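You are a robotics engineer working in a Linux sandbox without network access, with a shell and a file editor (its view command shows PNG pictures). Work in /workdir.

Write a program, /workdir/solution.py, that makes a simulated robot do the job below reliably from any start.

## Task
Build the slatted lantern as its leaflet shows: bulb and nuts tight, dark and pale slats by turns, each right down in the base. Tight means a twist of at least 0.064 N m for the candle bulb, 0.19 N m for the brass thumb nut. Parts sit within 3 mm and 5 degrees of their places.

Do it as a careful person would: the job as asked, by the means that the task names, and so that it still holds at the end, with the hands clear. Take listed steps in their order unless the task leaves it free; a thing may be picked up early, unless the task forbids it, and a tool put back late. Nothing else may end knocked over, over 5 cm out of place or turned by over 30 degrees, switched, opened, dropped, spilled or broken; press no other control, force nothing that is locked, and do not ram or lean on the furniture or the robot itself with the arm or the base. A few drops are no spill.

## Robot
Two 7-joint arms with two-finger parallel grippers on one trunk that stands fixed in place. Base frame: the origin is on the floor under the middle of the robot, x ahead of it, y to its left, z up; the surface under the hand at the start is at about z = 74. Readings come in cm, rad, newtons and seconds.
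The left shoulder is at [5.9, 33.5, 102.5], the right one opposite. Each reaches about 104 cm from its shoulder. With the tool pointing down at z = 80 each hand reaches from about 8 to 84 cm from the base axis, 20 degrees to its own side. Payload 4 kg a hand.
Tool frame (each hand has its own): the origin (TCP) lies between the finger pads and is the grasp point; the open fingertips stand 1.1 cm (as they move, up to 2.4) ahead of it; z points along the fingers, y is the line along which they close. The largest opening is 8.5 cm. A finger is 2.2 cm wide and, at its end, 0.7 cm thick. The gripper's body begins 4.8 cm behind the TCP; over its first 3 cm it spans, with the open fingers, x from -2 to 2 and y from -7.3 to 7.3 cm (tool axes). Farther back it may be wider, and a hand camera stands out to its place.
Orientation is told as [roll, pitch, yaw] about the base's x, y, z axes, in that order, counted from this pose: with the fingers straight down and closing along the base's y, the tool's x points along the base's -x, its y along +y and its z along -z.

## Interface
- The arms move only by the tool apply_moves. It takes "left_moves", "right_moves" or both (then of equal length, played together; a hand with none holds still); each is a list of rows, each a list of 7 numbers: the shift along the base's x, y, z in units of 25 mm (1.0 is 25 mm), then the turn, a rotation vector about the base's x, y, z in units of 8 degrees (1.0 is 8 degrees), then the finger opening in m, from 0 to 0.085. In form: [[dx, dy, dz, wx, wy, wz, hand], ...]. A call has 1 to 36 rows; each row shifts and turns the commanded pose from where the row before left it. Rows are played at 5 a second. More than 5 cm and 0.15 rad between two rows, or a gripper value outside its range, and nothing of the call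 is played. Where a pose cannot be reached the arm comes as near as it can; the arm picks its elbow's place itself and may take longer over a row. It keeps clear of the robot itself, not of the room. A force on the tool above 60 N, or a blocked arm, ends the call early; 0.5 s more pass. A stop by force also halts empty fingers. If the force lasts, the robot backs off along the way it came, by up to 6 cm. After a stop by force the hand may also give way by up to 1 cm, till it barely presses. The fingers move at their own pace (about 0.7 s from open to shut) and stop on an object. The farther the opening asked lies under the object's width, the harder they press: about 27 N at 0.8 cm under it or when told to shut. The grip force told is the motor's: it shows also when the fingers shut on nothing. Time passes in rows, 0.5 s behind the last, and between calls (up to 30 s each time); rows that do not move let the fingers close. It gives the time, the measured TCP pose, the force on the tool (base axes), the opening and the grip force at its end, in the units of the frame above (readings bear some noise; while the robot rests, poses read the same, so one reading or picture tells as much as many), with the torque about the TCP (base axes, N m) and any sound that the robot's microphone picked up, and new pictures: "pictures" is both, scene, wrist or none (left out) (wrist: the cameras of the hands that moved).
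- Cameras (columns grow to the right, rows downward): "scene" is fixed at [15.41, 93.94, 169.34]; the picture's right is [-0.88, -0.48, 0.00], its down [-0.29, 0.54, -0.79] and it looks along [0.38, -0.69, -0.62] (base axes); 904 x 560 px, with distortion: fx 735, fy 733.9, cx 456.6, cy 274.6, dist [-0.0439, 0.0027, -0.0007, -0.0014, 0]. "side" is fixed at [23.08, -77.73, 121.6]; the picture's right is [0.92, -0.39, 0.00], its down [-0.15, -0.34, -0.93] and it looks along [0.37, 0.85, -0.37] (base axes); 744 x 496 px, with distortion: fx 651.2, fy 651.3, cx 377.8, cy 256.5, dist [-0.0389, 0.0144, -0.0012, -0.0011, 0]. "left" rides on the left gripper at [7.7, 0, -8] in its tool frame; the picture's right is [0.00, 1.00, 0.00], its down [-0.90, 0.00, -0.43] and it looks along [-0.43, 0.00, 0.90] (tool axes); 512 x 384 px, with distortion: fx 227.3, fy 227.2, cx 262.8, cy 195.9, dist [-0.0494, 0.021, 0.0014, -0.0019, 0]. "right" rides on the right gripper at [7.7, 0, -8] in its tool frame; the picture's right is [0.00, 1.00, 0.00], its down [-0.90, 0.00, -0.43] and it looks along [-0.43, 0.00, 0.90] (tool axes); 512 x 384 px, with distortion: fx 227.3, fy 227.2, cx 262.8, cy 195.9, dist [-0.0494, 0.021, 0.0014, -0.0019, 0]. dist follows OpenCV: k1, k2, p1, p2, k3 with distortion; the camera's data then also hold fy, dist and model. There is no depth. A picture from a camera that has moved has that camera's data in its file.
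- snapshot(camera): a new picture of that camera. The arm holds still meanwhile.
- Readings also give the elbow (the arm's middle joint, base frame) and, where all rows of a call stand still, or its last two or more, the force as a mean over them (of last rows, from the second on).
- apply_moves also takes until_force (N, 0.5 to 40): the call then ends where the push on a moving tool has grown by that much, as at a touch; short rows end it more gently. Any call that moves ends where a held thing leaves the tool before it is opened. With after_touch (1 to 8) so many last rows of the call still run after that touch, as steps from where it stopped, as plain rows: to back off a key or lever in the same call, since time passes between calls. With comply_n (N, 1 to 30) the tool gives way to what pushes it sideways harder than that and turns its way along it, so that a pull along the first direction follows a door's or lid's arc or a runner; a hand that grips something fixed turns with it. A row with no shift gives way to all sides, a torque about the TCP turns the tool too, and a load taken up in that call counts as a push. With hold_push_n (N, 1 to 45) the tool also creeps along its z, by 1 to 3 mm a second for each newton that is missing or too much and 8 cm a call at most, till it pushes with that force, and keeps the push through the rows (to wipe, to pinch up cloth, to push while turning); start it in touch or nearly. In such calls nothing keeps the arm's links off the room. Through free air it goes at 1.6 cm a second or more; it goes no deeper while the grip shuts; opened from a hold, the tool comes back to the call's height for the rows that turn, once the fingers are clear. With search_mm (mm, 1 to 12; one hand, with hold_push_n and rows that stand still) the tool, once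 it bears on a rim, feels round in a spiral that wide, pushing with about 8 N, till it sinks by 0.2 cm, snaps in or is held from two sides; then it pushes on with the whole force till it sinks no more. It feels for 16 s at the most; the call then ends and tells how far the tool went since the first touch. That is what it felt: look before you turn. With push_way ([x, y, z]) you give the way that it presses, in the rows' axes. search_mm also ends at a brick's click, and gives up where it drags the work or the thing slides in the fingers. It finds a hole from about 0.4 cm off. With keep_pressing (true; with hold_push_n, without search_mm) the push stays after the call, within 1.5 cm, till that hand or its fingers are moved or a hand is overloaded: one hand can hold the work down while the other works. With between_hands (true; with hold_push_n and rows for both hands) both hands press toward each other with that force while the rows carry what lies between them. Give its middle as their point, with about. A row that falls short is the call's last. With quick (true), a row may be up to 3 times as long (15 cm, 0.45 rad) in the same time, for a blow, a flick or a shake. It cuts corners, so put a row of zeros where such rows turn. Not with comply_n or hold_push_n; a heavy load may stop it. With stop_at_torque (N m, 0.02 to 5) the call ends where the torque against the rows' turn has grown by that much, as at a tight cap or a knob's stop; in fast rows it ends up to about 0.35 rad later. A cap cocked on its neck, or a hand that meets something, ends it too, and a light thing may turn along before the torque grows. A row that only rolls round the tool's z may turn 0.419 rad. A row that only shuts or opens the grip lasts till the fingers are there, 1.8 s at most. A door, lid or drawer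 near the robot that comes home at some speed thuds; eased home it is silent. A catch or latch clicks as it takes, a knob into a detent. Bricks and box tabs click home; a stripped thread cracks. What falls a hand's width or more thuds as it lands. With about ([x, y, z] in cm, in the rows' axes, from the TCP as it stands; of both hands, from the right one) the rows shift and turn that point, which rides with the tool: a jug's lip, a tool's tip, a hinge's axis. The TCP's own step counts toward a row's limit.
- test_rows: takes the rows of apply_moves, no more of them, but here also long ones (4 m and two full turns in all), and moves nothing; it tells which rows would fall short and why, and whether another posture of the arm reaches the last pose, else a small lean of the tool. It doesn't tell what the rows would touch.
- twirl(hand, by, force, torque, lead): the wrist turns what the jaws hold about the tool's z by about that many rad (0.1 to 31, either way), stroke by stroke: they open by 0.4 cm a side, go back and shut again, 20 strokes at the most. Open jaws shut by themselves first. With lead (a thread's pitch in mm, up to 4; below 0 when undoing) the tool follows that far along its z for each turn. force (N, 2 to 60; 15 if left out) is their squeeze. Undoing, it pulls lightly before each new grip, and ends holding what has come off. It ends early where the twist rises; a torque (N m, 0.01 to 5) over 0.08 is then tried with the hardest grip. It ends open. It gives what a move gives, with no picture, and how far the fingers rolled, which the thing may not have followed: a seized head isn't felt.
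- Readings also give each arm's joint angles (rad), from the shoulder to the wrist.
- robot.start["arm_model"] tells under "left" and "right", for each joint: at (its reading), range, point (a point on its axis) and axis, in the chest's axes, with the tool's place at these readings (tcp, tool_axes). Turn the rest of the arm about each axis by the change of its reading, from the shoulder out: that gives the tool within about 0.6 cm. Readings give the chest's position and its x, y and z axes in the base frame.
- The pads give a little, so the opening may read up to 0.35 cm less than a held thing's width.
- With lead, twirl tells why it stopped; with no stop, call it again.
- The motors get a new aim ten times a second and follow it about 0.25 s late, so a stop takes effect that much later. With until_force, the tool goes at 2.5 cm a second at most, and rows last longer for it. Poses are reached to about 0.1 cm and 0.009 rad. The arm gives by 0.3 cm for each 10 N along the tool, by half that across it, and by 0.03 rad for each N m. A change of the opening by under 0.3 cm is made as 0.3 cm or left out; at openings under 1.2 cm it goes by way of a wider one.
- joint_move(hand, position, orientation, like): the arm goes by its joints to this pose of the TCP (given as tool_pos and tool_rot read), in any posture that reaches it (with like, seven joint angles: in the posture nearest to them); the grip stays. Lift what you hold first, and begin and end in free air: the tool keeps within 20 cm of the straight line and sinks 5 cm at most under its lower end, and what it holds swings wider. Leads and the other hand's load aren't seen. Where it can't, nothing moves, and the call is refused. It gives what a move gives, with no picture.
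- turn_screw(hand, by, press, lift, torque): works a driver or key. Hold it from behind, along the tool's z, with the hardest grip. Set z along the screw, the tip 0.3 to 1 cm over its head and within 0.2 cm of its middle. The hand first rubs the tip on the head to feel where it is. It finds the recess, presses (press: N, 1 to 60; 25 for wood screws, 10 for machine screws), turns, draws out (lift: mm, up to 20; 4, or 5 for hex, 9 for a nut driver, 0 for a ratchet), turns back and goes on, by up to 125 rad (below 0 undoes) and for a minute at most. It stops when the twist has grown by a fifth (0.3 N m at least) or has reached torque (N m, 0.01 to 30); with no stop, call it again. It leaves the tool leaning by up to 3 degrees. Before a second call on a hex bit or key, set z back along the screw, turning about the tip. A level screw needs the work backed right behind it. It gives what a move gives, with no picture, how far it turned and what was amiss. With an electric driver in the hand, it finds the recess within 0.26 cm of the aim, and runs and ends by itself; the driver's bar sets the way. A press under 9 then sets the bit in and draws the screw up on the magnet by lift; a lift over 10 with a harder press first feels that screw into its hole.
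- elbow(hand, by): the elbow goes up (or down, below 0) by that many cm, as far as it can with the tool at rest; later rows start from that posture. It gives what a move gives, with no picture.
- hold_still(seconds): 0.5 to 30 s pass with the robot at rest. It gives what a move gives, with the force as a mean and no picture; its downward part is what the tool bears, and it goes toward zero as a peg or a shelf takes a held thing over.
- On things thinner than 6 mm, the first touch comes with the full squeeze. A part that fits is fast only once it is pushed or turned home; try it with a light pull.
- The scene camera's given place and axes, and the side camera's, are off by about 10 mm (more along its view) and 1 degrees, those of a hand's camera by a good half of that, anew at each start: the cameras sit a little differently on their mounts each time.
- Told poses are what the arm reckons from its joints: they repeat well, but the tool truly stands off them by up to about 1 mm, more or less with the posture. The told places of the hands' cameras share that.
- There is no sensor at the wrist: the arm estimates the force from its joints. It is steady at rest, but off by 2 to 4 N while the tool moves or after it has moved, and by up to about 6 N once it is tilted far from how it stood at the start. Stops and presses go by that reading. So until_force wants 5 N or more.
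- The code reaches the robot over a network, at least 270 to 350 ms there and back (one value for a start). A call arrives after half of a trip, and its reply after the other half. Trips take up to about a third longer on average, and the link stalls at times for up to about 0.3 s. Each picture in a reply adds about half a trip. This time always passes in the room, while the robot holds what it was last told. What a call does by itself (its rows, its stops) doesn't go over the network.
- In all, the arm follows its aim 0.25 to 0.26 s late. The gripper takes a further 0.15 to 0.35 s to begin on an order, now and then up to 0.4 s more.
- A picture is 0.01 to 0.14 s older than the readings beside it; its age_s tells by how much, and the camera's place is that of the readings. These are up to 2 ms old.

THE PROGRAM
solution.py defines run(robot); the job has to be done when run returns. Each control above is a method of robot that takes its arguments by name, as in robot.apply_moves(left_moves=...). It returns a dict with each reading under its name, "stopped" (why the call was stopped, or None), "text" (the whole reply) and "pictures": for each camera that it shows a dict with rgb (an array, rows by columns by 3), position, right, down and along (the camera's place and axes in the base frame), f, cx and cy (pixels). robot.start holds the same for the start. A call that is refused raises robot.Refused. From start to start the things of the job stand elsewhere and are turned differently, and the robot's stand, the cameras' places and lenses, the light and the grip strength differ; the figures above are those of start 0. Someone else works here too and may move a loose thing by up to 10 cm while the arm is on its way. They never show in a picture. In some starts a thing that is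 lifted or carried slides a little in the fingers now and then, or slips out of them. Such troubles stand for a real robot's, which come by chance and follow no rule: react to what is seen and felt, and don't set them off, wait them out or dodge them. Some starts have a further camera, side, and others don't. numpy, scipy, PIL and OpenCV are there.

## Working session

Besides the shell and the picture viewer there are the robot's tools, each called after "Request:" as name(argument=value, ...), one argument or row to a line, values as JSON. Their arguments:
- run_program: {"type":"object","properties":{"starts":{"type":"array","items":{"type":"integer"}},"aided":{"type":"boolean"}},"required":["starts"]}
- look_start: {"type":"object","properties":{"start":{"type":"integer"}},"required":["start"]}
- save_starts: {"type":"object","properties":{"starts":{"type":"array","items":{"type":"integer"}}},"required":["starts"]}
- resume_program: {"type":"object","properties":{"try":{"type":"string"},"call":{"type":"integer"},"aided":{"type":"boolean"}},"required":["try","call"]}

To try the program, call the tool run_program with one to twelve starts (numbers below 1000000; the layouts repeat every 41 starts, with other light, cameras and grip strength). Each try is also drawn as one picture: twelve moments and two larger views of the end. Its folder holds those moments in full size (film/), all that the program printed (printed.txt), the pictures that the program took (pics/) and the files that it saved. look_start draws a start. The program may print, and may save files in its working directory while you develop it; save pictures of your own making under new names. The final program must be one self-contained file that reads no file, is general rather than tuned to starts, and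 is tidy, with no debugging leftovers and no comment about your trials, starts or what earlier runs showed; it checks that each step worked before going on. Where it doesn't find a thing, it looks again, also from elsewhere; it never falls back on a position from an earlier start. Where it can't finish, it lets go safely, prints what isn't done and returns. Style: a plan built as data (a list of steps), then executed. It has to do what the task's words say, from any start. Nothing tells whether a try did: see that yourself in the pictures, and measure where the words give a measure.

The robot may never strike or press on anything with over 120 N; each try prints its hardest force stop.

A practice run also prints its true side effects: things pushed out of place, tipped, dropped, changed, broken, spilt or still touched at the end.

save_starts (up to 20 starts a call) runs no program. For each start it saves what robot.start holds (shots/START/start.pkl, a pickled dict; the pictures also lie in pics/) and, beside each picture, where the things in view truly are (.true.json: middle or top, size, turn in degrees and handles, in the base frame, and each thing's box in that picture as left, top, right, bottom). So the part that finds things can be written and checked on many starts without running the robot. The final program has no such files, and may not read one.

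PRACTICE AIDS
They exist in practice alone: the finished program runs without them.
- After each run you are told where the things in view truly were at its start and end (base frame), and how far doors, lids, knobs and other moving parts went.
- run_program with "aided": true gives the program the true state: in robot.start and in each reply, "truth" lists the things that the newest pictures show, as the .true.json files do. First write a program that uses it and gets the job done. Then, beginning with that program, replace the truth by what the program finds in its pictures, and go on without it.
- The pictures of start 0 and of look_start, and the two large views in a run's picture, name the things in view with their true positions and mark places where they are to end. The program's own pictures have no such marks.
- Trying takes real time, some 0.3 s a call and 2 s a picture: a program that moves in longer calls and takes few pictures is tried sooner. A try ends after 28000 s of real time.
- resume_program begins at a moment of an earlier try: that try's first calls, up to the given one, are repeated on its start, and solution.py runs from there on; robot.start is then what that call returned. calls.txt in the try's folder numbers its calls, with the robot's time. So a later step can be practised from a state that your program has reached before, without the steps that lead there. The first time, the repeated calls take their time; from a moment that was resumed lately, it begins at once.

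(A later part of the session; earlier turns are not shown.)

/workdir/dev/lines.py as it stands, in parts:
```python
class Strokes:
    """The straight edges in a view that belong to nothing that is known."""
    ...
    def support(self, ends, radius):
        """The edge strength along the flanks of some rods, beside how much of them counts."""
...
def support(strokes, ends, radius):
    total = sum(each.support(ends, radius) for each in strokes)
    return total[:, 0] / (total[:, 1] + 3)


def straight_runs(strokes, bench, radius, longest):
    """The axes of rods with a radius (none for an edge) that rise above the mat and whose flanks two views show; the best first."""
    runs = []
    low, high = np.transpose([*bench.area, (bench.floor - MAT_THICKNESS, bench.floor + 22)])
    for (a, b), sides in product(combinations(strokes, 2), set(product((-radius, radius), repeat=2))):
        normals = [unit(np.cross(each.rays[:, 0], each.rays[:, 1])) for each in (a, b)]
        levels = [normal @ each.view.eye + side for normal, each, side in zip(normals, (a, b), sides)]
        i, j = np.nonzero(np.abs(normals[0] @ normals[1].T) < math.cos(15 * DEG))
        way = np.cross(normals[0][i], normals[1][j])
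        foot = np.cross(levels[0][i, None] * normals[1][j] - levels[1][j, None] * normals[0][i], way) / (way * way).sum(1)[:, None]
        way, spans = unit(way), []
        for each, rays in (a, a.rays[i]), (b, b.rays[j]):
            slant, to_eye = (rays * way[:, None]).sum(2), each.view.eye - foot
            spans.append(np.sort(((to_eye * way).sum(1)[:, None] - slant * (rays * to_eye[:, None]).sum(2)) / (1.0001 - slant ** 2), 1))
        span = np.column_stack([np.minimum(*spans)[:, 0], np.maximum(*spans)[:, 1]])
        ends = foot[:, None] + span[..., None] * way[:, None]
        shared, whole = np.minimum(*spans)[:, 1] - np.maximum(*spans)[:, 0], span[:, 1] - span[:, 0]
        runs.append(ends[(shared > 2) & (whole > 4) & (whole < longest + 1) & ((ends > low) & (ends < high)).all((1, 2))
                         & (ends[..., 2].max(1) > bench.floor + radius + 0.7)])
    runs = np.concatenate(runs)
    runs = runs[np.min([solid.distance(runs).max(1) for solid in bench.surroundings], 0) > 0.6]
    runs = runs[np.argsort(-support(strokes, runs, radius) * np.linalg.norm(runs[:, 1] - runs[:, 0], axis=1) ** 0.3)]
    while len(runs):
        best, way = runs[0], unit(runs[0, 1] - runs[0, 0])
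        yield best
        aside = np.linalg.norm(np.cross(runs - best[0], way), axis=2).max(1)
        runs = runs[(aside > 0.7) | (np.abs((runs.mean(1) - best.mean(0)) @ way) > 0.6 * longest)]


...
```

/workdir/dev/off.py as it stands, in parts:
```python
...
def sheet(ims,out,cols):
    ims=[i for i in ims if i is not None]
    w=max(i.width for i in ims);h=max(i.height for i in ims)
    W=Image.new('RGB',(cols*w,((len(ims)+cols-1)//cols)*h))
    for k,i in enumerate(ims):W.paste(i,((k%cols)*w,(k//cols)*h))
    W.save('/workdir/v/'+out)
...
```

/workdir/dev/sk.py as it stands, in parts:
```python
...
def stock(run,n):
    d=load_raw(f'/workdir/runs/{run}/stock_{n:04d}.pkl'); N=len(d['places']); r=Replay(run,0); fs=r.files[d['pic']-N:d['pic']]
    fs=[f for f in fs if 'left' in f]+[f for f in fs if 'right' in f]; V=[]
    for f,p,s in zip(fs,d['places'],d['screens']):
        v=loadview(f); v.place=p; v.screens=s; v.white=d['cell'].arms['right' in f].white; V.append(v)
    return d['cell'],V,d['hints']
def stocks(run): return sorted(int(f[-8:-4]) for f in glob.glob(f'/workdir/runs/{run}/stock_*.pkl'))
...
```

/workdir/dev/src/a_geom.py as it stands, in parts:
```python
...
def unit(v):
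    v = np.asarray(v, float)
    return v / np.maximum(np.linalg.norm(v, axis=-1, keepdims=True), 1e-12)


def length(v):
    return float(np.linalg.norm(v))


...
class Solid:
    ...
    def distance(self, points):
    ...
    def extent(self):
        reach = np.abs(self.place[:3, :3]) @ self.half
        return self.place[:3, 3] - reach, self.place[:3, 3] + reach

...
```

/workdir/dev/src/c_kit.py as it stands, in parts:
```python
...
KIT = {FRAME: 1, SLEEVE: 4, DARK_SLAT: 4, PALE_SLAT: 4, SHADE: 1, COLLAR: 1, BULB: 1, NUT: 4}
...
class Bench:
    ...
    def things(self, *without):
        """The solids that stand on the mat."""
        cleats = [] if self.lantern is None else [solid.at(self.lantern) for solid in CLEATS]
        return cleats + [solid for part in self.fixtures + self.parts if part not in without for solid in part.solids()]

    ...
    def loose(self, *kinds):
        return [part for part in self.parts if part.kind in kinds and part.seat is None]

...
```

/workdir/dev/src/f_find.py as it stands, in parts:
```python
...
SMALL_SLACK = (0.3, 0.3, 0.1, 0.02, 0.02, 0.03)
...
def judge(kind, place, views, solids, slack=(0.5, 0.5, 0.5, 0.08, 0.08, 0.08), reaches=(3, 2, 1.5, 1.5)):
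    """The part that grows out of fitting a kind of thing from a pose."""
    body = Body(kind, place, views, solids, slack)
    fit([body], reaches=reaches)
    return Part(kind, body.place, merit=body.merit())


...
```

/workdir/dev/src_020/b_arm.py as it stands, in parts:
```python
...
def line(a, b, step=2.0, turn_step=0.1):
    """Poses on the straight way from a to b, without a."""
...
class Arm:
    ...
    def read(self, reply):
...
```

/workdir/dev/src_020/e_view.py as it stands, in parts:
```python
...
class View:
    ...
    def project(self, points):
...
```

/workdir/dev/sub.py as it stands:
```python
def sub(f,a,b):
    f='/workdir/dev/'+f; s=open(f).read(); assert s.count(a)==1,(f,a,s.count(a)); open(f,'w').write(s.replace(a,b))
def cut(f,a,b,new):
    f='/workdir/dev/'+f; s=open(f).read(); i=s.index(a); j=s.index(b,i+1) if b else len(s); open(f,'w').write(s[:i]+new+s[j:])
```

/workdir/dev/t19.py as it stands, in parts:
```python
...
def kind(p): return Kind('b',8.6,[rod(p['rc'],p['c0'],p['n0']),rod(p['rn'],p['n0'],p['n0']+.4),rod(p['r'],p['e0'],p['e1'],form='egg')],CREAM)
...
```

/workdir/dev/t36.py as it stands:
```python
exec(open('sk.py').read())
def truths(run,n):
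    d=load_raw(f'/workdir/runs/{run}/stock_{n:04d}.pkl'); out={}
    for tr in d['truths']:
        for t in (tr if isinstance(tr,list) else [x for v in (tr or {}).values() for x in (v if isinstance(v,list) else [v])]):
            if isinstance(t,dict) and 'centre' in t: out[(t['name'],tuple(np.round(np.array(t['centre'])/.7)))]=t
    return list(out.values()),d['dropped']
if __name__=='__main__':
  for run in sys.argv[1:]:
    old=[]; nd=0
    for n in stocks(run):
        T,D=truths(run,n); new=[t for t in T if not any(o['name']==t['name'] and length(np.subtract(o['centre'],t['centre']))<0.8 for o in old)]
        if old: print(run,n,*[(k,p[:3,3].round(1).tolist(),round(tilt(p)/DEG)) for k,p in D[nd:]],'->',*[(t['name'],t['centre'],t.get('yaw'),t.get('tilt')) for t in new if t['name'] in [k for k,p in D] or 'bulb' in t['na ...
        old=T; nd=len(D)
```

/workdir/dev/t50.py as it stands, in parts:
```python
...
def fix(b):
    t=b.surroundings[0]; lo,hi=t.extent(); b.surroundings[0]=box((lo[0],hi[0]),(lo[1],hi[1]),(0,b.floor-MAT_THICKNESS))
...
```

```bash
cd /workdir/dev; export OMP_NUM_THREADS=1; sed -i "1s/.*/exec(open('t50.py').read().split('\\\\nif __name__')[0]); exec(open('lines.py').read())/" t51.py; head -1 t51.py; (python t51.py 0 > /tmp/a1.txt 2>&1 &); python t51.py 1 > /tmp/a2.txt 2>&1; sleep 8; cat /tmp/a1.txt /tmp/a2.txt
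```

```text
exec(open('t50.py').read().split('\nif __name__')[0]); exec(open('lines.py').read())
018_start4 258 dark slat cpu 6.9 [('d', [59.1, -15.0, 78.1], 77), ('p', [65.0, -21.8, 84.4], 3), ('d', [59.5, -37.9, 75.4], 90)]
    2 [77.73 33.48 76.79] tilt 90 merit 0.14 borne True coll False err 51.96 
    5 [78.49 32.98 76.43] tilt 90 merit 0.14 borne False coll False err 51.78 
    6 [78.2  33.14 76.7 ] tilt 91 merit 0.13 borne True coll False err 51.81 
    6 [78.09 33.12 77.02] tilt 90 merit 0.13 borne True coll False err 51.74 
    5 [78.09 33.14 77.02] tilt 90 merit 0.13 borne True coll False err 51.76 
018_start16 295 pale slat cpu 7.3 [('d', [55.9, -16.2, 84.4], 3), ('p', [65.1, -24.2, 86.0], 19), ('p', [65.0, -16.3, 84.4], 2), ('d', [65.0, -26.8, 84.4], 3)]
    6 [66.38 37.69 76.28] tilt 90 merit 0.70 borne False coll False err 54.62 
    9 [66.37 37.63 76.31] tilt 90 merit 0.69 borne False coll False err 54.55 
    6 [66.39 37.74 76.27] tilt 90 merit 0.68 borne False coll False err 54.67 
    3 [78.82 37.91 74.67] tilt 90 merit 0.67 borne False coll False err 56.79 
    2 [78.74 38.38 75.33] tilt 90 merit 0.66 borne False coll False err 57.11 
018_start16 422 pale slat cpu 7.7 [('d', [55.9, -16.2, 84.4], 3), ('p', [65.1, -24.2, 86.0], 19), ('d', [56.0, -26.2, 84.4], 3), ('d', [68.7, -31.0, 85.6], 28), ('p', [65.0, -16.6, 84.4], 0), ('d', [65.0, -26.8, 84.4], 3), ('p', [59.8, -24.9, 78.6], 90)]
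    9 [66.4  38.41 76.27] tilt 90 merit 0.69 borne False coll False err 39.27 
    6 [77.9  38.25 76.86] tilt 90 merit 0.66 borne True coll False err 39.94 
    0 [77.89 37.41 76.88] tilt 90 merit 0.65 borne True coll False err 39.14 
    7 [77.46 38.28 76.81] tilt 90 merit 0.61 borne True coll False err 39.88 
    8 [77.45 37.67 76.84] tilt 90 merit 0.61 borne True coll False err 39.29 
018_start17 357 pale slat cpu 7.1 [('d', [63.1, 20.2, 75.4], 90), ('p', [68.8, -5.0, 86.4], 4), ('d', [56.0, -31.6, 84.4], 1), ('p', [64.2, 2.9, 86.4], 1), ('d', [65.0, -31.2, 84.4], 3)]
    5 [78.52 32.66 76.29] tilt 90 merit 0.69 borne True coll False err 19.85 
    7 [78.48 33.45 76.38] tilt 89 merit 0.69 borne True coll False err 20.33 
    2 [66.49 33.39 76.32] tilt 90 merit 0.67 borne False coll False err 13.65 
    8 [66.48 32.68 76.37] tilt 90 merit 0.67 borne False coll False err 12.97 
    8 [66.49 32.55 76.34] tilt 90 merit 0.66 borne False coll False err 12.84 
018_start18 182 dark slat cpu 7.5 [('d', [65.4, -34.3, 86.7], 20)]
    4 [77.94 33.42 75.84] tilt 80 merit 0.29 borne False coll False err 56.88 
    4 [78.1  33.6  75.61] tilt 98 merit 0.23 borne False coll False err 57.12 
    6 [77.6  33.32 76.72] tilt 89 merit 0.19 borne True coll False err 56.58 
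    9 [77.6  33.31 76.75] tilt 89 merit 0.18 borne True coll False err 56.56 
    6 [77.59 32.54 76.76] tilt 90 merit 0.17 borne True coll False err 55.82 
018_start18 289 pale slat cpu 7.4 [('d', [53.5, -9.4, 75.4], 90), ('p', [56.1, -25.7, 79.6], 90), ('p', [67.6, -12.8, 76.8], 81), ('d', [65.4, -34.3, 86.7], 20)]
    5 [78.49 33.55 76.32] tilt 90 merit 0.71 borne False coll False err 47.61 
    6 [66.45 32.51 76.39] tilt 90 merit 0.69 borne False coll False err 43.88 
    6 [66.45 32.69 76.4 ] tilt 90 merit 0.69 borne False coll False err 44.05 
    0 [77.91 33.5  77.04] tilt 90 merit 0.63 borne True coll False err 47.44 
    5 [78.83 32.75 75.44] tilt 89 merit 0.63 borne False coll False err 46.93 
018_start4 370 pale slat cpu 7.2 [('d', [59.1, -15.0, 78.1], 77), ('p', [76.3, -22.0, 75.4], 90), ('d', [56.0, -31.8, 84.4], 3), ('p', [68.6, -5.0, 86.4], 4), ('p', [65.0, -21.8, 84.4], 3), ('d', [59.5, -37.9, 75.4], 90)]
    9 [ 76.36 -21.82  75.61] tilt 90 merit 0.75 borne True coll False err 0.29 pale slat
    3 [ 76.31 -21.85  75.83] tilt 90 merit 0.75 borne True coll False err 0.45 pale slat
    2 [ 76.32 -21.85  75.83] tilt 90 merit 0.75 borne True coll False err 0.45 pale slat
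    0 [ 76.33 -21.84  75.81] tilt 90 merit 0.74 borne True coll False err 0.44 pale slat
    7 [77.99 33.46 77.17] tilt 90 merit 0.64 borne True coll False err 40.65 
018_start16 386 dark slat cpu 7.9 [('d', [55.9, -16.2, 84.4], 3), ('p', [65.1, -24.2, 86.0], 19), ('d', [56.0, -26.2, 84.4], 3), ('d', [68.7, -31.1, 85.7], 28), ('p', [65.0, -16.3, 84.4], 2), ('d', [65.0, -26.8, 84.4], 3)]
    2 [77.58 38.33 76.4 ] tilt 79 merit 0.25 borne False coll False err 40.04 
    0 [78.56 38.27 74.87] tilt 91 merit 0.18 borne False coll False err 40.56 
    6 [77.4  37.87 77.15] tilt 90 merit 0.18 borne True coll False err 39.41 
    7 [77.46 37.08 76.97] tilt 89 merit 0.17 borne True coll False err 38.71 
    4 [77.42 38.08 77.14] tilt 90 merit 0.17 borne True coll False err 39.61 
018_start17 280 pale slat cpu 7.3 [('d', [63.1, 20.2, 75.4], 90), ('p', [64.2, 2.9, 86.4], 1), ('d', [65.0, -31.2, 84.4], 3)]
    1 [78.51 33.44 76.34] tilt 90 merit 0.70 borne True coll False err 20.33 
    3 [66.5  33.38 76.33] tilt 90 merit 0.67 borne False coll False err 13.64 
    6 [77.99 33.44 77.11] tilt 89 merit 0.62 borne True coll False err 20.00 
    1 [77.99 33.44 77.1 ] tilt 90 merit 0.61 borne True coll False err 20.00 
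    0 [78.01 32.28 77.07] tilt 89 merit 0.60 borne True coll False err 19.26 
018_start17 428 pale slat cpu 7.1 [('d', [63.1, 20.2, 75.4], 90), ('p', [68.8, -5.0, 86.4], 4), ('d', [56.0, -31.6, 84.4], 1), ('p', [64.2, 2.9, 86.4], 1), ('d', [65.0, -36.6, 84.4], 1), ('d', [65.0, -31.2, 84.4], 3), ('p', [58.2, -36.3, 85.9], 16)]
    9 [66.5  33.46 76.34] tilt 90 merit 0.69 borne False coll False err 13.72 
    1 [78.54 32.61 76.28] tilt 90 merit 0.69 borne False coll False err 19.82 
    9 [66.51 32.86 76.31] tilt 90 merit 0.68 borne False coll False err 13.14 
    1 [78.04 33.5  76.91] tilt 90 merit 0.65 borne True coll False err 20.06 
    6 [78.04 33.1  76.92] tilt 90 merit 0.64 borne True coll False err 19.80 
018_start18 217 pale slat cpu 7.5 [('p', [67.6, -12.8, 76.8], 81), ('d', [65.4, -34.3, 86.7], 20)]
    4 [ 67.51 -12.7   77.02] tilt 80 merit 0.83 borne True coll False err 0.26 pale slat
    4 [ 67.52 -12.72  77.02] tilt 101 merit 0.74 borne True coll False err 0.25 pale slat
    9 [66.45 32.68 76.43] tilt 90 merit 0.68 borne False coll False err 45.50 
    9 [66.45 32.42 76.4 ] tilt 90 merit 0.68 borne False coll False err 45.24 
    3 [78.77 33.49 75.47] tilt 89 merit 0.64 borne False coll False err 47.64 
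018_start18 324 dark slat cpu 7.9 [('d', [53.5, -9.4, 75.4], 90), ('p', [56.1, -25.7, 79.6], 90), ('d', [57.5, -31.1, 85.9], 12), ('p', [67.6, -12.8, 76.8], 81), ('d', [65.4, -34.3, 86.7], 20)]
    5 [78.77 33.37 74.81] tilt 90 merit 0.20 borne False coll False err 47.54 
    3 [66.27 31.9  75.17] tilt 90 merit 0.18 borne False coll False err 43.23 
    8 [77.6  32.63 76.77] tilt 89 merit 0.18 borne True coll False err 46.52 
    2 [ 67.5  -12.68  77.04] tilt 80 merit 0.17 borne True coll False err 0.28 pale slat
    9 [ 67.53 -12.69  76.96] tilt 80 merit 0.17 borne True coll False err 0.20 pale slat
```

```bash
cd /workdir/dev; export OMP_NUM_THREADS=1; python - <<'E'
from sub import *
sub('lines.py',"runs = runs[np.min([solid.distance(runs).max(1) for solid in bench.surroundings], 0) > 0.6]","runs = runs[np.min([solid.distance(runs.mean(1)) for solid in bench.surroundings], 0) > 1]")
E
(python t51.py 0 > /tmp/a1.txt 2>&1 &); python t51.py 1 > /tmp/a2.txt 2>&1; sleep 8; cat /tmp/a1.txt /tmp/a2.txt
```

```text
018_start4 258 dark slat cpu 7.9 [('d', [59.1, -15.0, 78.1], 77), ('p', [65.0, -21.8, 84.4], 3), ('d', [59.5, -37.9, 75.4], 90)]
    4 [78.2  33.14 76.7 ] tilt 91 merit 0.13 borne True coll False err 51.81 
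    4 [78.09 33.12 77.02] tilt 90 merit 0.13 borne True coll False err 51.74 
    2 [78.09 33.28 77.02] tilt 90 merit 0.13 borne True coll False err 51.89 
    2 [78.11 32.49 76.99] tilt 90 merit 0.12 borne True coll False err 51.16 
    7 [52.26 -1.34 75.3 ] tilt 90 merit 0.11 borne False coll False err 15.54 
018_start16 295 pale slat cpu 8.1 [('d', [55.9, -16.2, 84.4], 3), ('p', [65.1, -24.2, 86.0], 19), ('p', [65.0, -16.3, 84.4], 2), ('d', [65.0, -26.8, 84.4], 3)]
    3 [66.37 37.63 76.31] tilt 90 merit 0.69 borne False coll False err 54.55 
    5 [77.84 38.38 76.96] tilt 90 merit 0.66 borne True coll False err 56.66 
    9 [77.49 37.14 76.62] tilt 89 merit 0.62 borne True coll False err 55.43 
    5 [77.45 38.2  76.78] tilt 90 merit 0.61 borne True coll False err 56.42 
    2 [77.44 37.66 76.82] tilt 90 merit 0.61 borne True coll False err 55.90 
018_start16 422 pale slat cpu 8.4 [('d', [55.9, -16.2, 84.4], 3), ('p', [65.1, -24.2, 86.0], 19), ('d', [56.0, -26.2, 84.4], 3), ('d', [68.7, -31.0, 85.6], 28), ('p', [65.0, -16.6, 84.4], 0), ('d', [65.0, -26.8, 84.4], 3), ('p', [59.8, -24.9, 78.6], 90)]
    5 [66.4  38.41 76.27] tilt 90 merit 0.69 borne False coll False err 39.27 
    2 [77.9  38.25 76.86] tilt 90 merit 0.66 borne True coll False err 39.94 
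    7 [77.88 38.53 76.92] tilt 90 merit 0.64 borne True coll False err 40.19 
    8 [77.5  37.07 76.62] tilt 89 merit 0.63 borne True coll False err 38.78 
    7 [77.46 38.25 76.79] tilt 90 merit 0.62 borne True coll False err 39.85 
018_start17 357 pale slat cpu 7.7 [('d', [63.1, 20.2, 75.4], 90), ('p', [68.8, -5.0, 86.4], 4), ('d', [56.0, -31.6, 84.4], 1), ('p', [64.2, 2.9, 86.4], 1), ('d', [65.0, -31.2, 84.4], 3)]
    5 [78.52 32.63 76.31] tilt 90 merit 0.69 borne True coll False err 19.83 
    1 [78.48 33.45 76.38] tilt 89 merit 0.69 borne True coll False err 20.33 
    2 [66.48 32.68 76.37] tilt 90 merit 0.67 borne False coll False err 12.97 
    2 [66.49 32.55 76.34] tilt 90 merit 0.66 borne False coll False err 12.84 
    5 [78.   33.49 77.03] tilt 90 merit 0.61 borne True coll False err 20.04 
018_start18 182 dark slat cpu 7.2 [('d', [65.4, -34.3, 86.7], 20)]
    2 [77.6  33.32 76.72] tilt 89 merit 0.19 borne True coll False err 56.58 
    5 [77.6  33.3  76.74] tilt 89 merit 0.19 borne True coll False err 56.55 
    9 [77.59 33.29 76.75] tilt 89 merit 0.19 borne True coll False err 56.54 
    2 [77.59 32.54 76.76] tilt 90 merit 0.17 borne True coll False err 55.82 
    9 [77.59 32.58 76.78] tilt 90 merit 0.17 borne True coll False err 55.85 
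018_start18 289 pale slat cpu 7.2 [('d', [53.5, -9.4, 75.4], 90), ('p', [56.1, -25.7, 79.6], 90), ('p', [67.6, -12.8, 76.8], 81), ('d', [65.4, -34.3, 86.7], 20)]
    6 [ 67.54 -12.77  76.95] tilt 79 merit 0.82 borne True coll False err 0.16 pale slat
    6 [ 67.54 -12.8   76.92] tilt 101 merit 0.71 borne False coll False err 0.13 pale slat
    4 [66.46 33.52 76.38] tilt 90 merit 0.70 borne False coll False err 44.85 
    1 [66.45 32.51 76.39] tilt 90 merit 0.69 borne False coll False err 43.88 
    4 [66.46 32.72 76.37] tilt 90 merit 0.69 borne False coll False err 44.08 
018_start4 370 pale slat cpu 7.9 [('d', [59.1, -15.0, 78.1], 77), ('p', [76.3, -22.0, 75.4], 90), ('d', [56.0, -31.8, 84.4], 3), ('p', [68.6, -5.0, 86.4], 4), ('p', [65.0, -21.8, 84.4], 3), ('d', [59.5, -37.9, 75.4], 90)]
    6 [ 76.36 -21.82  75.61] tilt 90 merit 0.75 borne True coll False err 0.29 pale slat
    2 [ 76.31 -21.85  75.83] tilt 90 merit 0.75 borne True coll False err 0.45 pale slat
    1 [ 76.32 -21.85  75.83] tilt 90 merit 0.75 borne True coll False err 0.45 pale slat
    0 [ 76.33 -21.84  75.81] tilt 90 merit 0.74 borne True coll False err 0.44 pale slat
    7 [ 76.36 -21.82  75.62] tilt 90 merit 0.74 borne True coll False err 0.29 pale slat
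018_start16 386 dark slat cpu 8.7 [('d', [55.9, -16.2, 84.4], 3), ('p', [65.1, -24.2, 86.0], 19), ('d', [56.0, -26.2, 84.4], 3), ('d', [68.7, -31.1, 85.7], 28), ('p', [65.0, -16.3, 84.4], 2), ('d', [65.0, -26.8, 84.4], 3)]
    0 [77.58 38.33 76.4 ] tilt 79 merit 0.25 borne False coll False err 40.04 
    2 [77.46 37.08 76.97] tilt 89 merit 0.17 borne True coll False err 38.71 
    2 [77.48 36.88 76.9 ] tilt 89 merit 0.16 borne True coll False err 38.53 
    5 [66.43 38.05 75.69] tilt 90 merit 0.13 borne False coll False err 39.06 
    4 [77.93 37.96 76.98] tilt 90 merit 0.13 borne True coll False err 39.65 
018_start17 280 pale slat cpu 7.8 [('d', [63.1, 20.2, 75.4], 90), ('p', [64.2, 2.9, 86.4], 1), ('d', [65.0, -31.2, 84.4], 3)]
    9 [66.48 32.55 76.4 ] tilt 90 merit 0.66 borne False coll False err 12.84 
    9 [66.48 32.87 76.39] tilt 90 merit 0.66 borne False coll False err 13.15 
    2 [77.99 33.44 77.11] tilt 89 merit 0.62 borne True coll False err 20.00 
    6 [78.   33.42 77.09] tilt 90 merit 0.61 borne True coll False err 19.99 
    8 [77.99 33.43 77.1 ] tilt 90 merit 0.61 borne True coll False err 20.00 
018_start17 428 pale slat cpu 7.6 [('d', [63.1, 20.2, 75.4], 90), ('p', [68.8, -5.0, 86.4], 4), ('d', [56.0, -31.6, 84.4], 1), ('p', [64.2, 2.9, 86.4], 1), ('d', [65.0, -36.6, 84.4], 1), ('d', [65.0, -31.2, 84.4], 3), ('p', [58.2, -36.3, 85.9], 16)]
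    4 [66.5  33.46 76.34] tilt 90 merit 0.69 borne False coll False err 13.72 
    8 [66.5  32.83 76.35] tilt 90 merit 0.68 borne False coll False err 13.11 
    4 [66.51 32.86 76.31] tilt 90 merit 0.68 borne False coll False err 13.14 
    2 [78.04 33.1  76.92] tilt 90 merit 0.64 borne True coll False err 19.80 
    2 [77.64 32.52 76.76] tilt 90 merit 0.59 borne True coll False err 19.11 
018_start18 217 pale slat cpu 7.6 [('p', [67.6, -12.8, 76.8], 81), ('d', [65.4, -34.3, 86.7], 20)]
    0 [ 67.51 -12.7   77.02] tilt 80 merit 0.83 borne True coll False err 0.26 pale slat
    4 [ 67.55 -12.69  76.87] tilt 81 merit 0.83 borne True coll False err 0.13 pale slat
    5 [ 67.54 -12.7   76.89] tilt 80 merit 0.83 borne True coll False err 0.15 pale slat
    3 [ 67.53 -12.7   76.9 ] tilt 80 merit 0.82 borne True coll False err 0.15 pale slat
    0 [ 67.52 -12.72  77.02] tilt 101 merit 0.74 borne True coll False err 0.25 pale slat
018_start18 324 dark slat cpu 7.7 [('d', [53.5, -9.4, 75.4], 90), ('p', [56.1, -25.7, 79.6], 90), ('d', [57.5, -31.1, 85.9], 12), ('p', [67.6, -12.8, 76.8], 81), ('d', [65.4, -34.3, 86.7], 20)]
    9 [51.29 -9.08 74.48] tilt 90 merit 0.23 borne False coll False err 2.42 dark slat
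    1 [66.27 31.9  75.17] tilt 90 merit 0.18 borne False coll False err 43.23 
    3 [77.6  32.63 76.77] tilt 89 merit 0.18 borne True coll False err 46.52 
    0 [ 67.5  -12.68  77.04] tilt 80 merit 0.17 borne True coll False err 0.28 pale slat
    4 [ 67.53 -12.69  76.96] tilt 80 merit 0.17 borne True coll False err 0.20 pale slat
```

```bash
cd /workdir/dev; export OMP_NUM_THREADS=1; cat > /tmp/q.py <<'E'
exec(open('/workdir/dev/t50.py').read().split('\nif __name__')[0])
for run,n in ('018_start4',258),('019_start21',241),('020_start121',299):
    n=min(stocks(run),key=lambda k:abs(k-n)); c,V,h=stock(run,n); b=c.bench
    print(run,n,[ (s.extent()[0].round(1).tolist(),s.extent()[1].round(1).tolist()) for s in b.surroundings]); print([(p.kind.name,p.place[:3,3].round(1).tolist(),p.seat is not None) for p in b.parts])
    if run[:3]=='018': sheet([Image.fromarray(v.rgb) for v in V[:3]+V[7:13]],'a.png',3)
E
python /tmp/q.py
```

```text
018_start4 258 [([46.6, -44.6, 0.0], [113.8, 46.8, 74.3]), ([86.2, -70.0, 73.3], [102.9, 70.0, 101.8]), ([77.3, 24.3, 75.3], [79.3, 41.9, 76.6]), ([63.7, 37.9, 75.3], [81.3, 39.9, 76.6]), ([65.7, 24.3, 75.3], [67.7, 41.9, 76.5]), ([63.7, 26.3, 75.3], [81.3, 28.3, 76.5]), ([58.1, 39.7, 75.3], [58.9, 40.5, 78.8]), ([58.1, 23.2, 75.4], [58.9, 24.0, 78.9]), ([58.1, 34.2, 75.3], [58.9, 35.0, 78.8]), ([58.1, 28.7, 75.4], [58.9, 29.5, 78.9])]
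[('top frame', [67.0, 1.1, 90.7], True), ('corner sleeve', [61.2, -4.7, 77.7], True), ('corner sleeve', [61.2, 6.9, 77.7], True), ('corner sleeve', [72.8, 6.9, 77.7], True), ('corner sleeve', [72.8, -4.8, 77.7], True), ('dark slat', [65.1, -36.4, 75.6], False), ('dark slat', [56.1, -31.4, 75.6], False), ('pale slat', [56.0, -26.4, 75.7], False), ('pale slat', [56.1, -36.3, 75.6], False), ('pale slat', [65.0, -26.4, 75.6], False), ('opal shade', [65.0, 20.8, 75.3], False), ('brass collar', [76.0, 17.1, 75.3], False), ('candle bulb', [61.6, -13.4, 75.6], False), ('thumb nut', [51.7, 18.9, 75.3], False), ('thumb nut', [76.1, -15.0, 75.3], False), ('thumb nut', [56.4, 12.6, 75.3], False), ('thumb nut', [51.2, -9.8, 75.3], False)]
019_start21 241 [([46.8, -49.7, 0.0], [113.5, 41.5, 74.3]), ([85.9, -70.0, 73.3], [102.7, 70.0, 101.8]), ([77.3, 19.1, 75.3], [79.3, 36.7, 76.5]), ([63.7, 32.7, 75.3], [81.3, 34.7, 76.5]), ([65.7, 19.1, 75.3], [67.7, 36.7, 76.5]), ([63.7, 21.1, 75.3], [81.3, 23.1, 76.5]), ([58.1, 34.5, 75.3], [58.9, 35.3, 78.8]), ([58.1, 18.0, 75.4], [58.9, 18.8, 78.9]), ([58.1, 23.5, 75.3], [58.9, 24.3, 78.9]), ([58.1, 29.0, 75.4], [58.9, 29.8, 78.9])]
[('top frame', [72.5, 27.9, 76.5], False), ('dark slat', [55.9, -26.5, 75.7], False), ('dark slat', [65.0, -41.5, 75.7], False), ('dark slat', [65.0, -36.5, 75.6], False), ('dark slat', [55.9, -36.5, 75.7], False), ('pale slat', [64.9, -26.5, 75.7], False), ('pale slat', [55.9, -41.4, 75.7], False), ('pale slat', [56.0, -31.3, 75.7], False), ('pale slat', [65.0, -31.3, 75.7], False), ('candle bulb', [61.5, -18.6, 75.6], False), ('thumb nut', [56.8, 9.9, 75.3], False), ('thumb nut', [70.7, -22.9, 75.3], False), ('thumb nut', [55.9, -16.9, 75.3], False), ('thumb nut', [50.3, 17.2, 75.3], False)]
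020_start121 301 [([46.8, -54.8, 0.0], [113.7, 36.5, 74.3]), ([86.2, -70.0, 73.3], [102.9, 70.0, 101.8]), ([77.4, 14.1, 75.3], [79.4, 31.7, 76.5]), ([63.8, 27.7, 75.3], [81.4, 29.7, 76.5]), ([65.8, 14.1, 75.3], [67.8, 31.7, 76.5]), ([63.8, 16.1, 75.3], [81.4, 18.1, 76.5]), ([58.2, 13.0, 75.4], [59.0, 13.8, 78.9]), ([58.2, 29.5, 75.4], [59.0, 30.3, 78.9]), ([58.2, 18.5, 75.4], [59.0, 19.3, 78.9]), ([58.2, 24.0, 75.3], [59.0, 24.8, 78.8])]
[('brass collar', [67.1, -9.0, 77.7], True), ('top frame', [72.7, 22.9, 76.5], False), ('corner sleeve', [61.3, -14.9, 77.7], True), ('corner sleeve', [72.9, -3.3, 77.7], True), ('corner sleeve', [61.2, -3.2, 77.7], True), ('corner sleeve', [72.8, -14.9, 77.7], True), ('dark slat', [56.1, -31.6, 75.6], False), ('dark slat', [65.1, -46.5, 75.6], False), ('dark slat', [65.1, -41.5, 75.6], False), ('dark slat', [56.1, -41.5, 75.6], False), ('pale slat', [65.1, -36.5, 75.6], False), ('pale slat', [56.0, -46.5, 75.6], False), ('pale slat', [56.1, -36.5, 75.6], False), ('pale slat', [65.1, -31.6, 75.6], False), ('opal shade', [67.3, -9.1, 78.0], True), ('thumb nut', [69.8, -31.4, 75.3], False), ('thumb nut', [54.1, 1.9, 75.3], False), ('thumb nut', [52.0, 16.7, 75.3], False), ('thumb nut', [49.3, -17.0, 74.3], False), ('candle bulb', [67.0, -9.1, 78.9], True)]
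```

View /workdir/v/a.png

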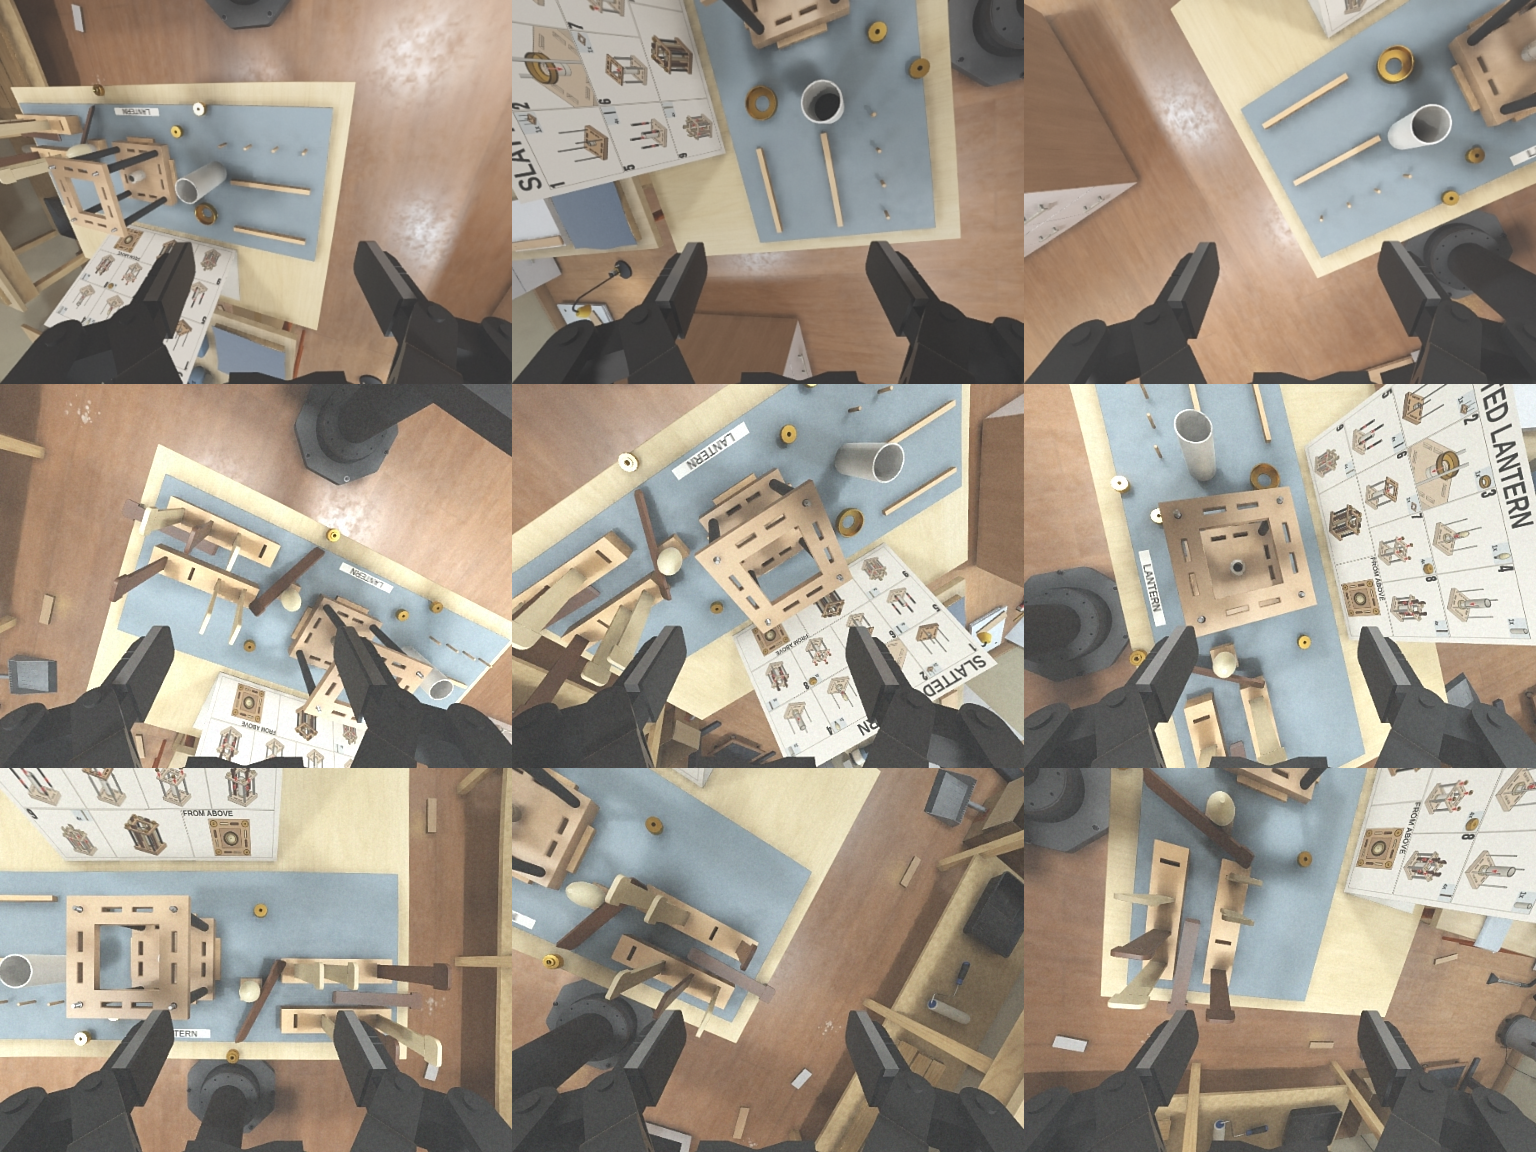

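```bash
cd /workdir/dev; export OMP_NUM_THREADS=1; cat > t37.py <<'E'
exec(open('t50.py').read().split('\nif __name__')[0]); exec(open('lines.py').read())
run,n=sys.argv[1],int(sys.argv[2])
c,V,h=stock(run,n); b=c.bench; fix(b); T,D=truths(run,n)
for p in b.loose(*KIT):
    q=judge(p.kind,p.place,V,b.things(p),SMALL_SLACK); p.place=q.place
    if q.merit<0.25: b.parts.remove(p)
t=time.time(); S=[Strokes(v,b) for v in V]; print(time.time()-t,[len(s.ends) for s in S])
t=time.time(); R=list(islice(straight_runs(S,b,float(sys.argv[3]),17.7),24)); print(time.time()-t)
for r in R: print(r.mean(0),'len %.1f'%length(r[1]-r[0]),unit(r[1]-r[0]),'%.2f'%support(S,r[None],float(sys.argv[3]))[0], np.array([s.support(r[None],0)[0,0] for s in S]).round(1))
ims=[]
for s in S[7:13]:
    im=Image.fromarray(s.view.rgb); d=ImageDraw.Draw(im)
    for e in s.ends: d.line([*e[0],*e[1]],fill=(0,255,0))
    for r in R[:4]: d.line(list(s.view.project(r).ravel()),fill=(255,0,0))
    ims.append(im)
sheet(ims,'a.png',3)
E
python t37.py 018_start4 258 0
```

```text
1.1289012432098389 [201, 257, 143, 220, 300, 251, 169, 208, 229, 303, 233, 216, 268, 186]
2.1516830921173096
[83.93 27.66 75.34] len 14.1 [-0.04  1.    0.09] 0.63 [0.8 0.9 0.9 0.9 0.9 0.4 0.5 0.  0.7 0.8 0.8 0.  0.  0. ]
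[83.65 22.44 75.61] len 15.2 [-0.05  1.    0.07] 0.61 [0.8 0.8 0.8 0.8 0.8 0.6 0.7 0.  0.8 0.8 0.8 0.  0.  0. ]
[77.1  31.92 79.13] len 15.6 [-0.    1.   -0.01] 0.58 [0.8 0.8 0.7 0.9 0.3 0.  0.6 0.  0.8 0.6 0.5 0.  0.  0.2]
[83.43 21.75 75.89] len 16.5 [ 0.02 -1.   -0.04] 0.56 [ 0.8  0.8  0.7  0.7  0.7  0.5  0.7  0.   0.7  0.7  0.7  0.   0.  -0. ]
[77.52 32.4  78.52] len 15.8 [ 0.    1.   -0.01] 0.55 [0.7 0.7 0.8 0.9 0.3 0.  0.6 0.  0.8 0.4 0.3 0.  0.  0.2]
[51.07 11.7  75.33] len 13.4 [ 0.03 -0.99  0.11] 0.57 [0.7 0.4 0.7 0.7 0.1 0.7 0.6 0.7 0.6 0.8 0.3 0.  0.  0.7]
[ 51.07 -33.81  75.25] len 16.0 [-0.  -1.  -0.1] 0.54 [0.9 0.  0.  0.4 0.5 0.  0.8 0.8 0.5 0.  0.1 0.4 0.5 0.8]
[53.47  1.24 75.54] len 12.1 [-0.01 -1.    0.09] 0.56 [0.8 0.  0.3 0.5 0.6 0.8 0.8 0.8 0.8 0.6 0.3 0.1 0.  0.7]
[51.8   0.96 75.68] len 12.6 [-0.    1.    0.06] 0.55 [0.8 0.  0.1 0.5 0.8 0.8 0.8 0.7 0.8 0.6 0.3 0.1 0.  0.6]
[51.8   1.09 75.74] len 12.6 [ 0.   -1.    0.05] 0.54 [0.6 0.  0.3 0.5 0.8 0.8 0.7 0.7 0.8 0.6 0.3 0.1 0.  0.7]
[65.86 33.37 79.24] len 10.4 [ 0.02 -1.   -0.04] 0.57 [ 0.9  0.8  0.8  0.9  0.   0.7  0.9  0.   0.9  0.3 -0.   0.   0.   0. ]
[ 51.04 -18.93  75.7 ] len 14.1 [-0.   -1.    0.08] 0.52 [0.8 0.  0.  0.7 0.6 0.1 0.8 0.8 0.7 0.1 0.7 0.3 0.4 0.8]
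[53.6   0.92 75.76] len 12.7 [0.02 1.   0.09] 0.53 [0.7 0.  0.3 0.5 0.6 0.6 0.7 0.7 0.6 0.8 0.4 0.3 0.  0.6]
[51.8   1.19 76.38] len 12.7 [-0.   -0.98  0.18] 0.53 [0.6 0.  0.2 0.5 0.7 0.8 0.6 0.7 0.8 0.6 0.3 0.  0.  0.6]
[51.67  0.87 75.36] len 12.0 [0.   0.99 0.13] 0.53 [0.8 0.  0.1 0.5 0.8 0.7 0.8 0.7 0.5 0.6 0.3 0.1 0.  0.7]
[65.77 32.48 79.47] len 15.6 [-0.   -1.    0.01] 0.48 [ 0.8  0.9  0.7  0.7  0.   0.4  0.9 -0.   0.5  0.1  0.   0.   0.   0. ]
[65.52 34.2  77.58] len 16.0 [-0.16 -0.92  0.35] 0.48 [ 0.9  0.5  0.5  0.5  0.   0.9  0.9  0.   0.9  0.  -0.   0.   0.   0. ]
[ 50.99 -24.79  75.67] len 13.9 [ 0.   -0.98 -0.19] 0.50 [0.9 0.  0.  0.6 0.6 0.  0.9 0.8 0.6 0.  0.4 0.2 0.3 0.8]
[65.33 32.63 80.66] len 17.9 [-0.15 -0.91  0.39] 0.46 [0.6 0.5 0.4 0.4 0.  0.9 0.9 0.  0.9 0.  0.  0.  0.  0. ]
[ 55.24 -13.92  76.35] len 8.4 [ 0.88 -0.43  0.23] 0.57 [0.7 0.  0.  0.2 0.7 0.7 0.8 0.8 0.9 0.3 0.9 0.6 0.7 0.6]
[51.18 36.22 76.27] len 14.8 [ 0.   -1.    0.04] 0.48 [0.7 0.8 0.7 0.3 0.  0.2 0.8 0.6 0.  0.3 0.2 0.  0.  0.5]
[76.52 29.57 79.96] len 16.7 [-0. -1.  0.] 0.46 [0.6 0.8 0.4 0.6 0.3 0.  0.4 0.  0.7 0.5 0.4 0.  0.  0.2]
[65.99 33.37 78.75] len 16.2 [ 0.   -1.    0.01] 0.46 [ 0.8  0.5  0.9  0.8  0.   0.4  0.8 -0.   0.5  0.1 -0.   0.   0.   0. ]
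[ 55.65 -12.25  78.04] len 8.3 [-0.87  0.43 -0.25] 0.55 [0.7 0.  0.  0.3 0.7 0.6 0.6 0.7 0.5 0.1 0.7 0.9 0.7 0.7]
```

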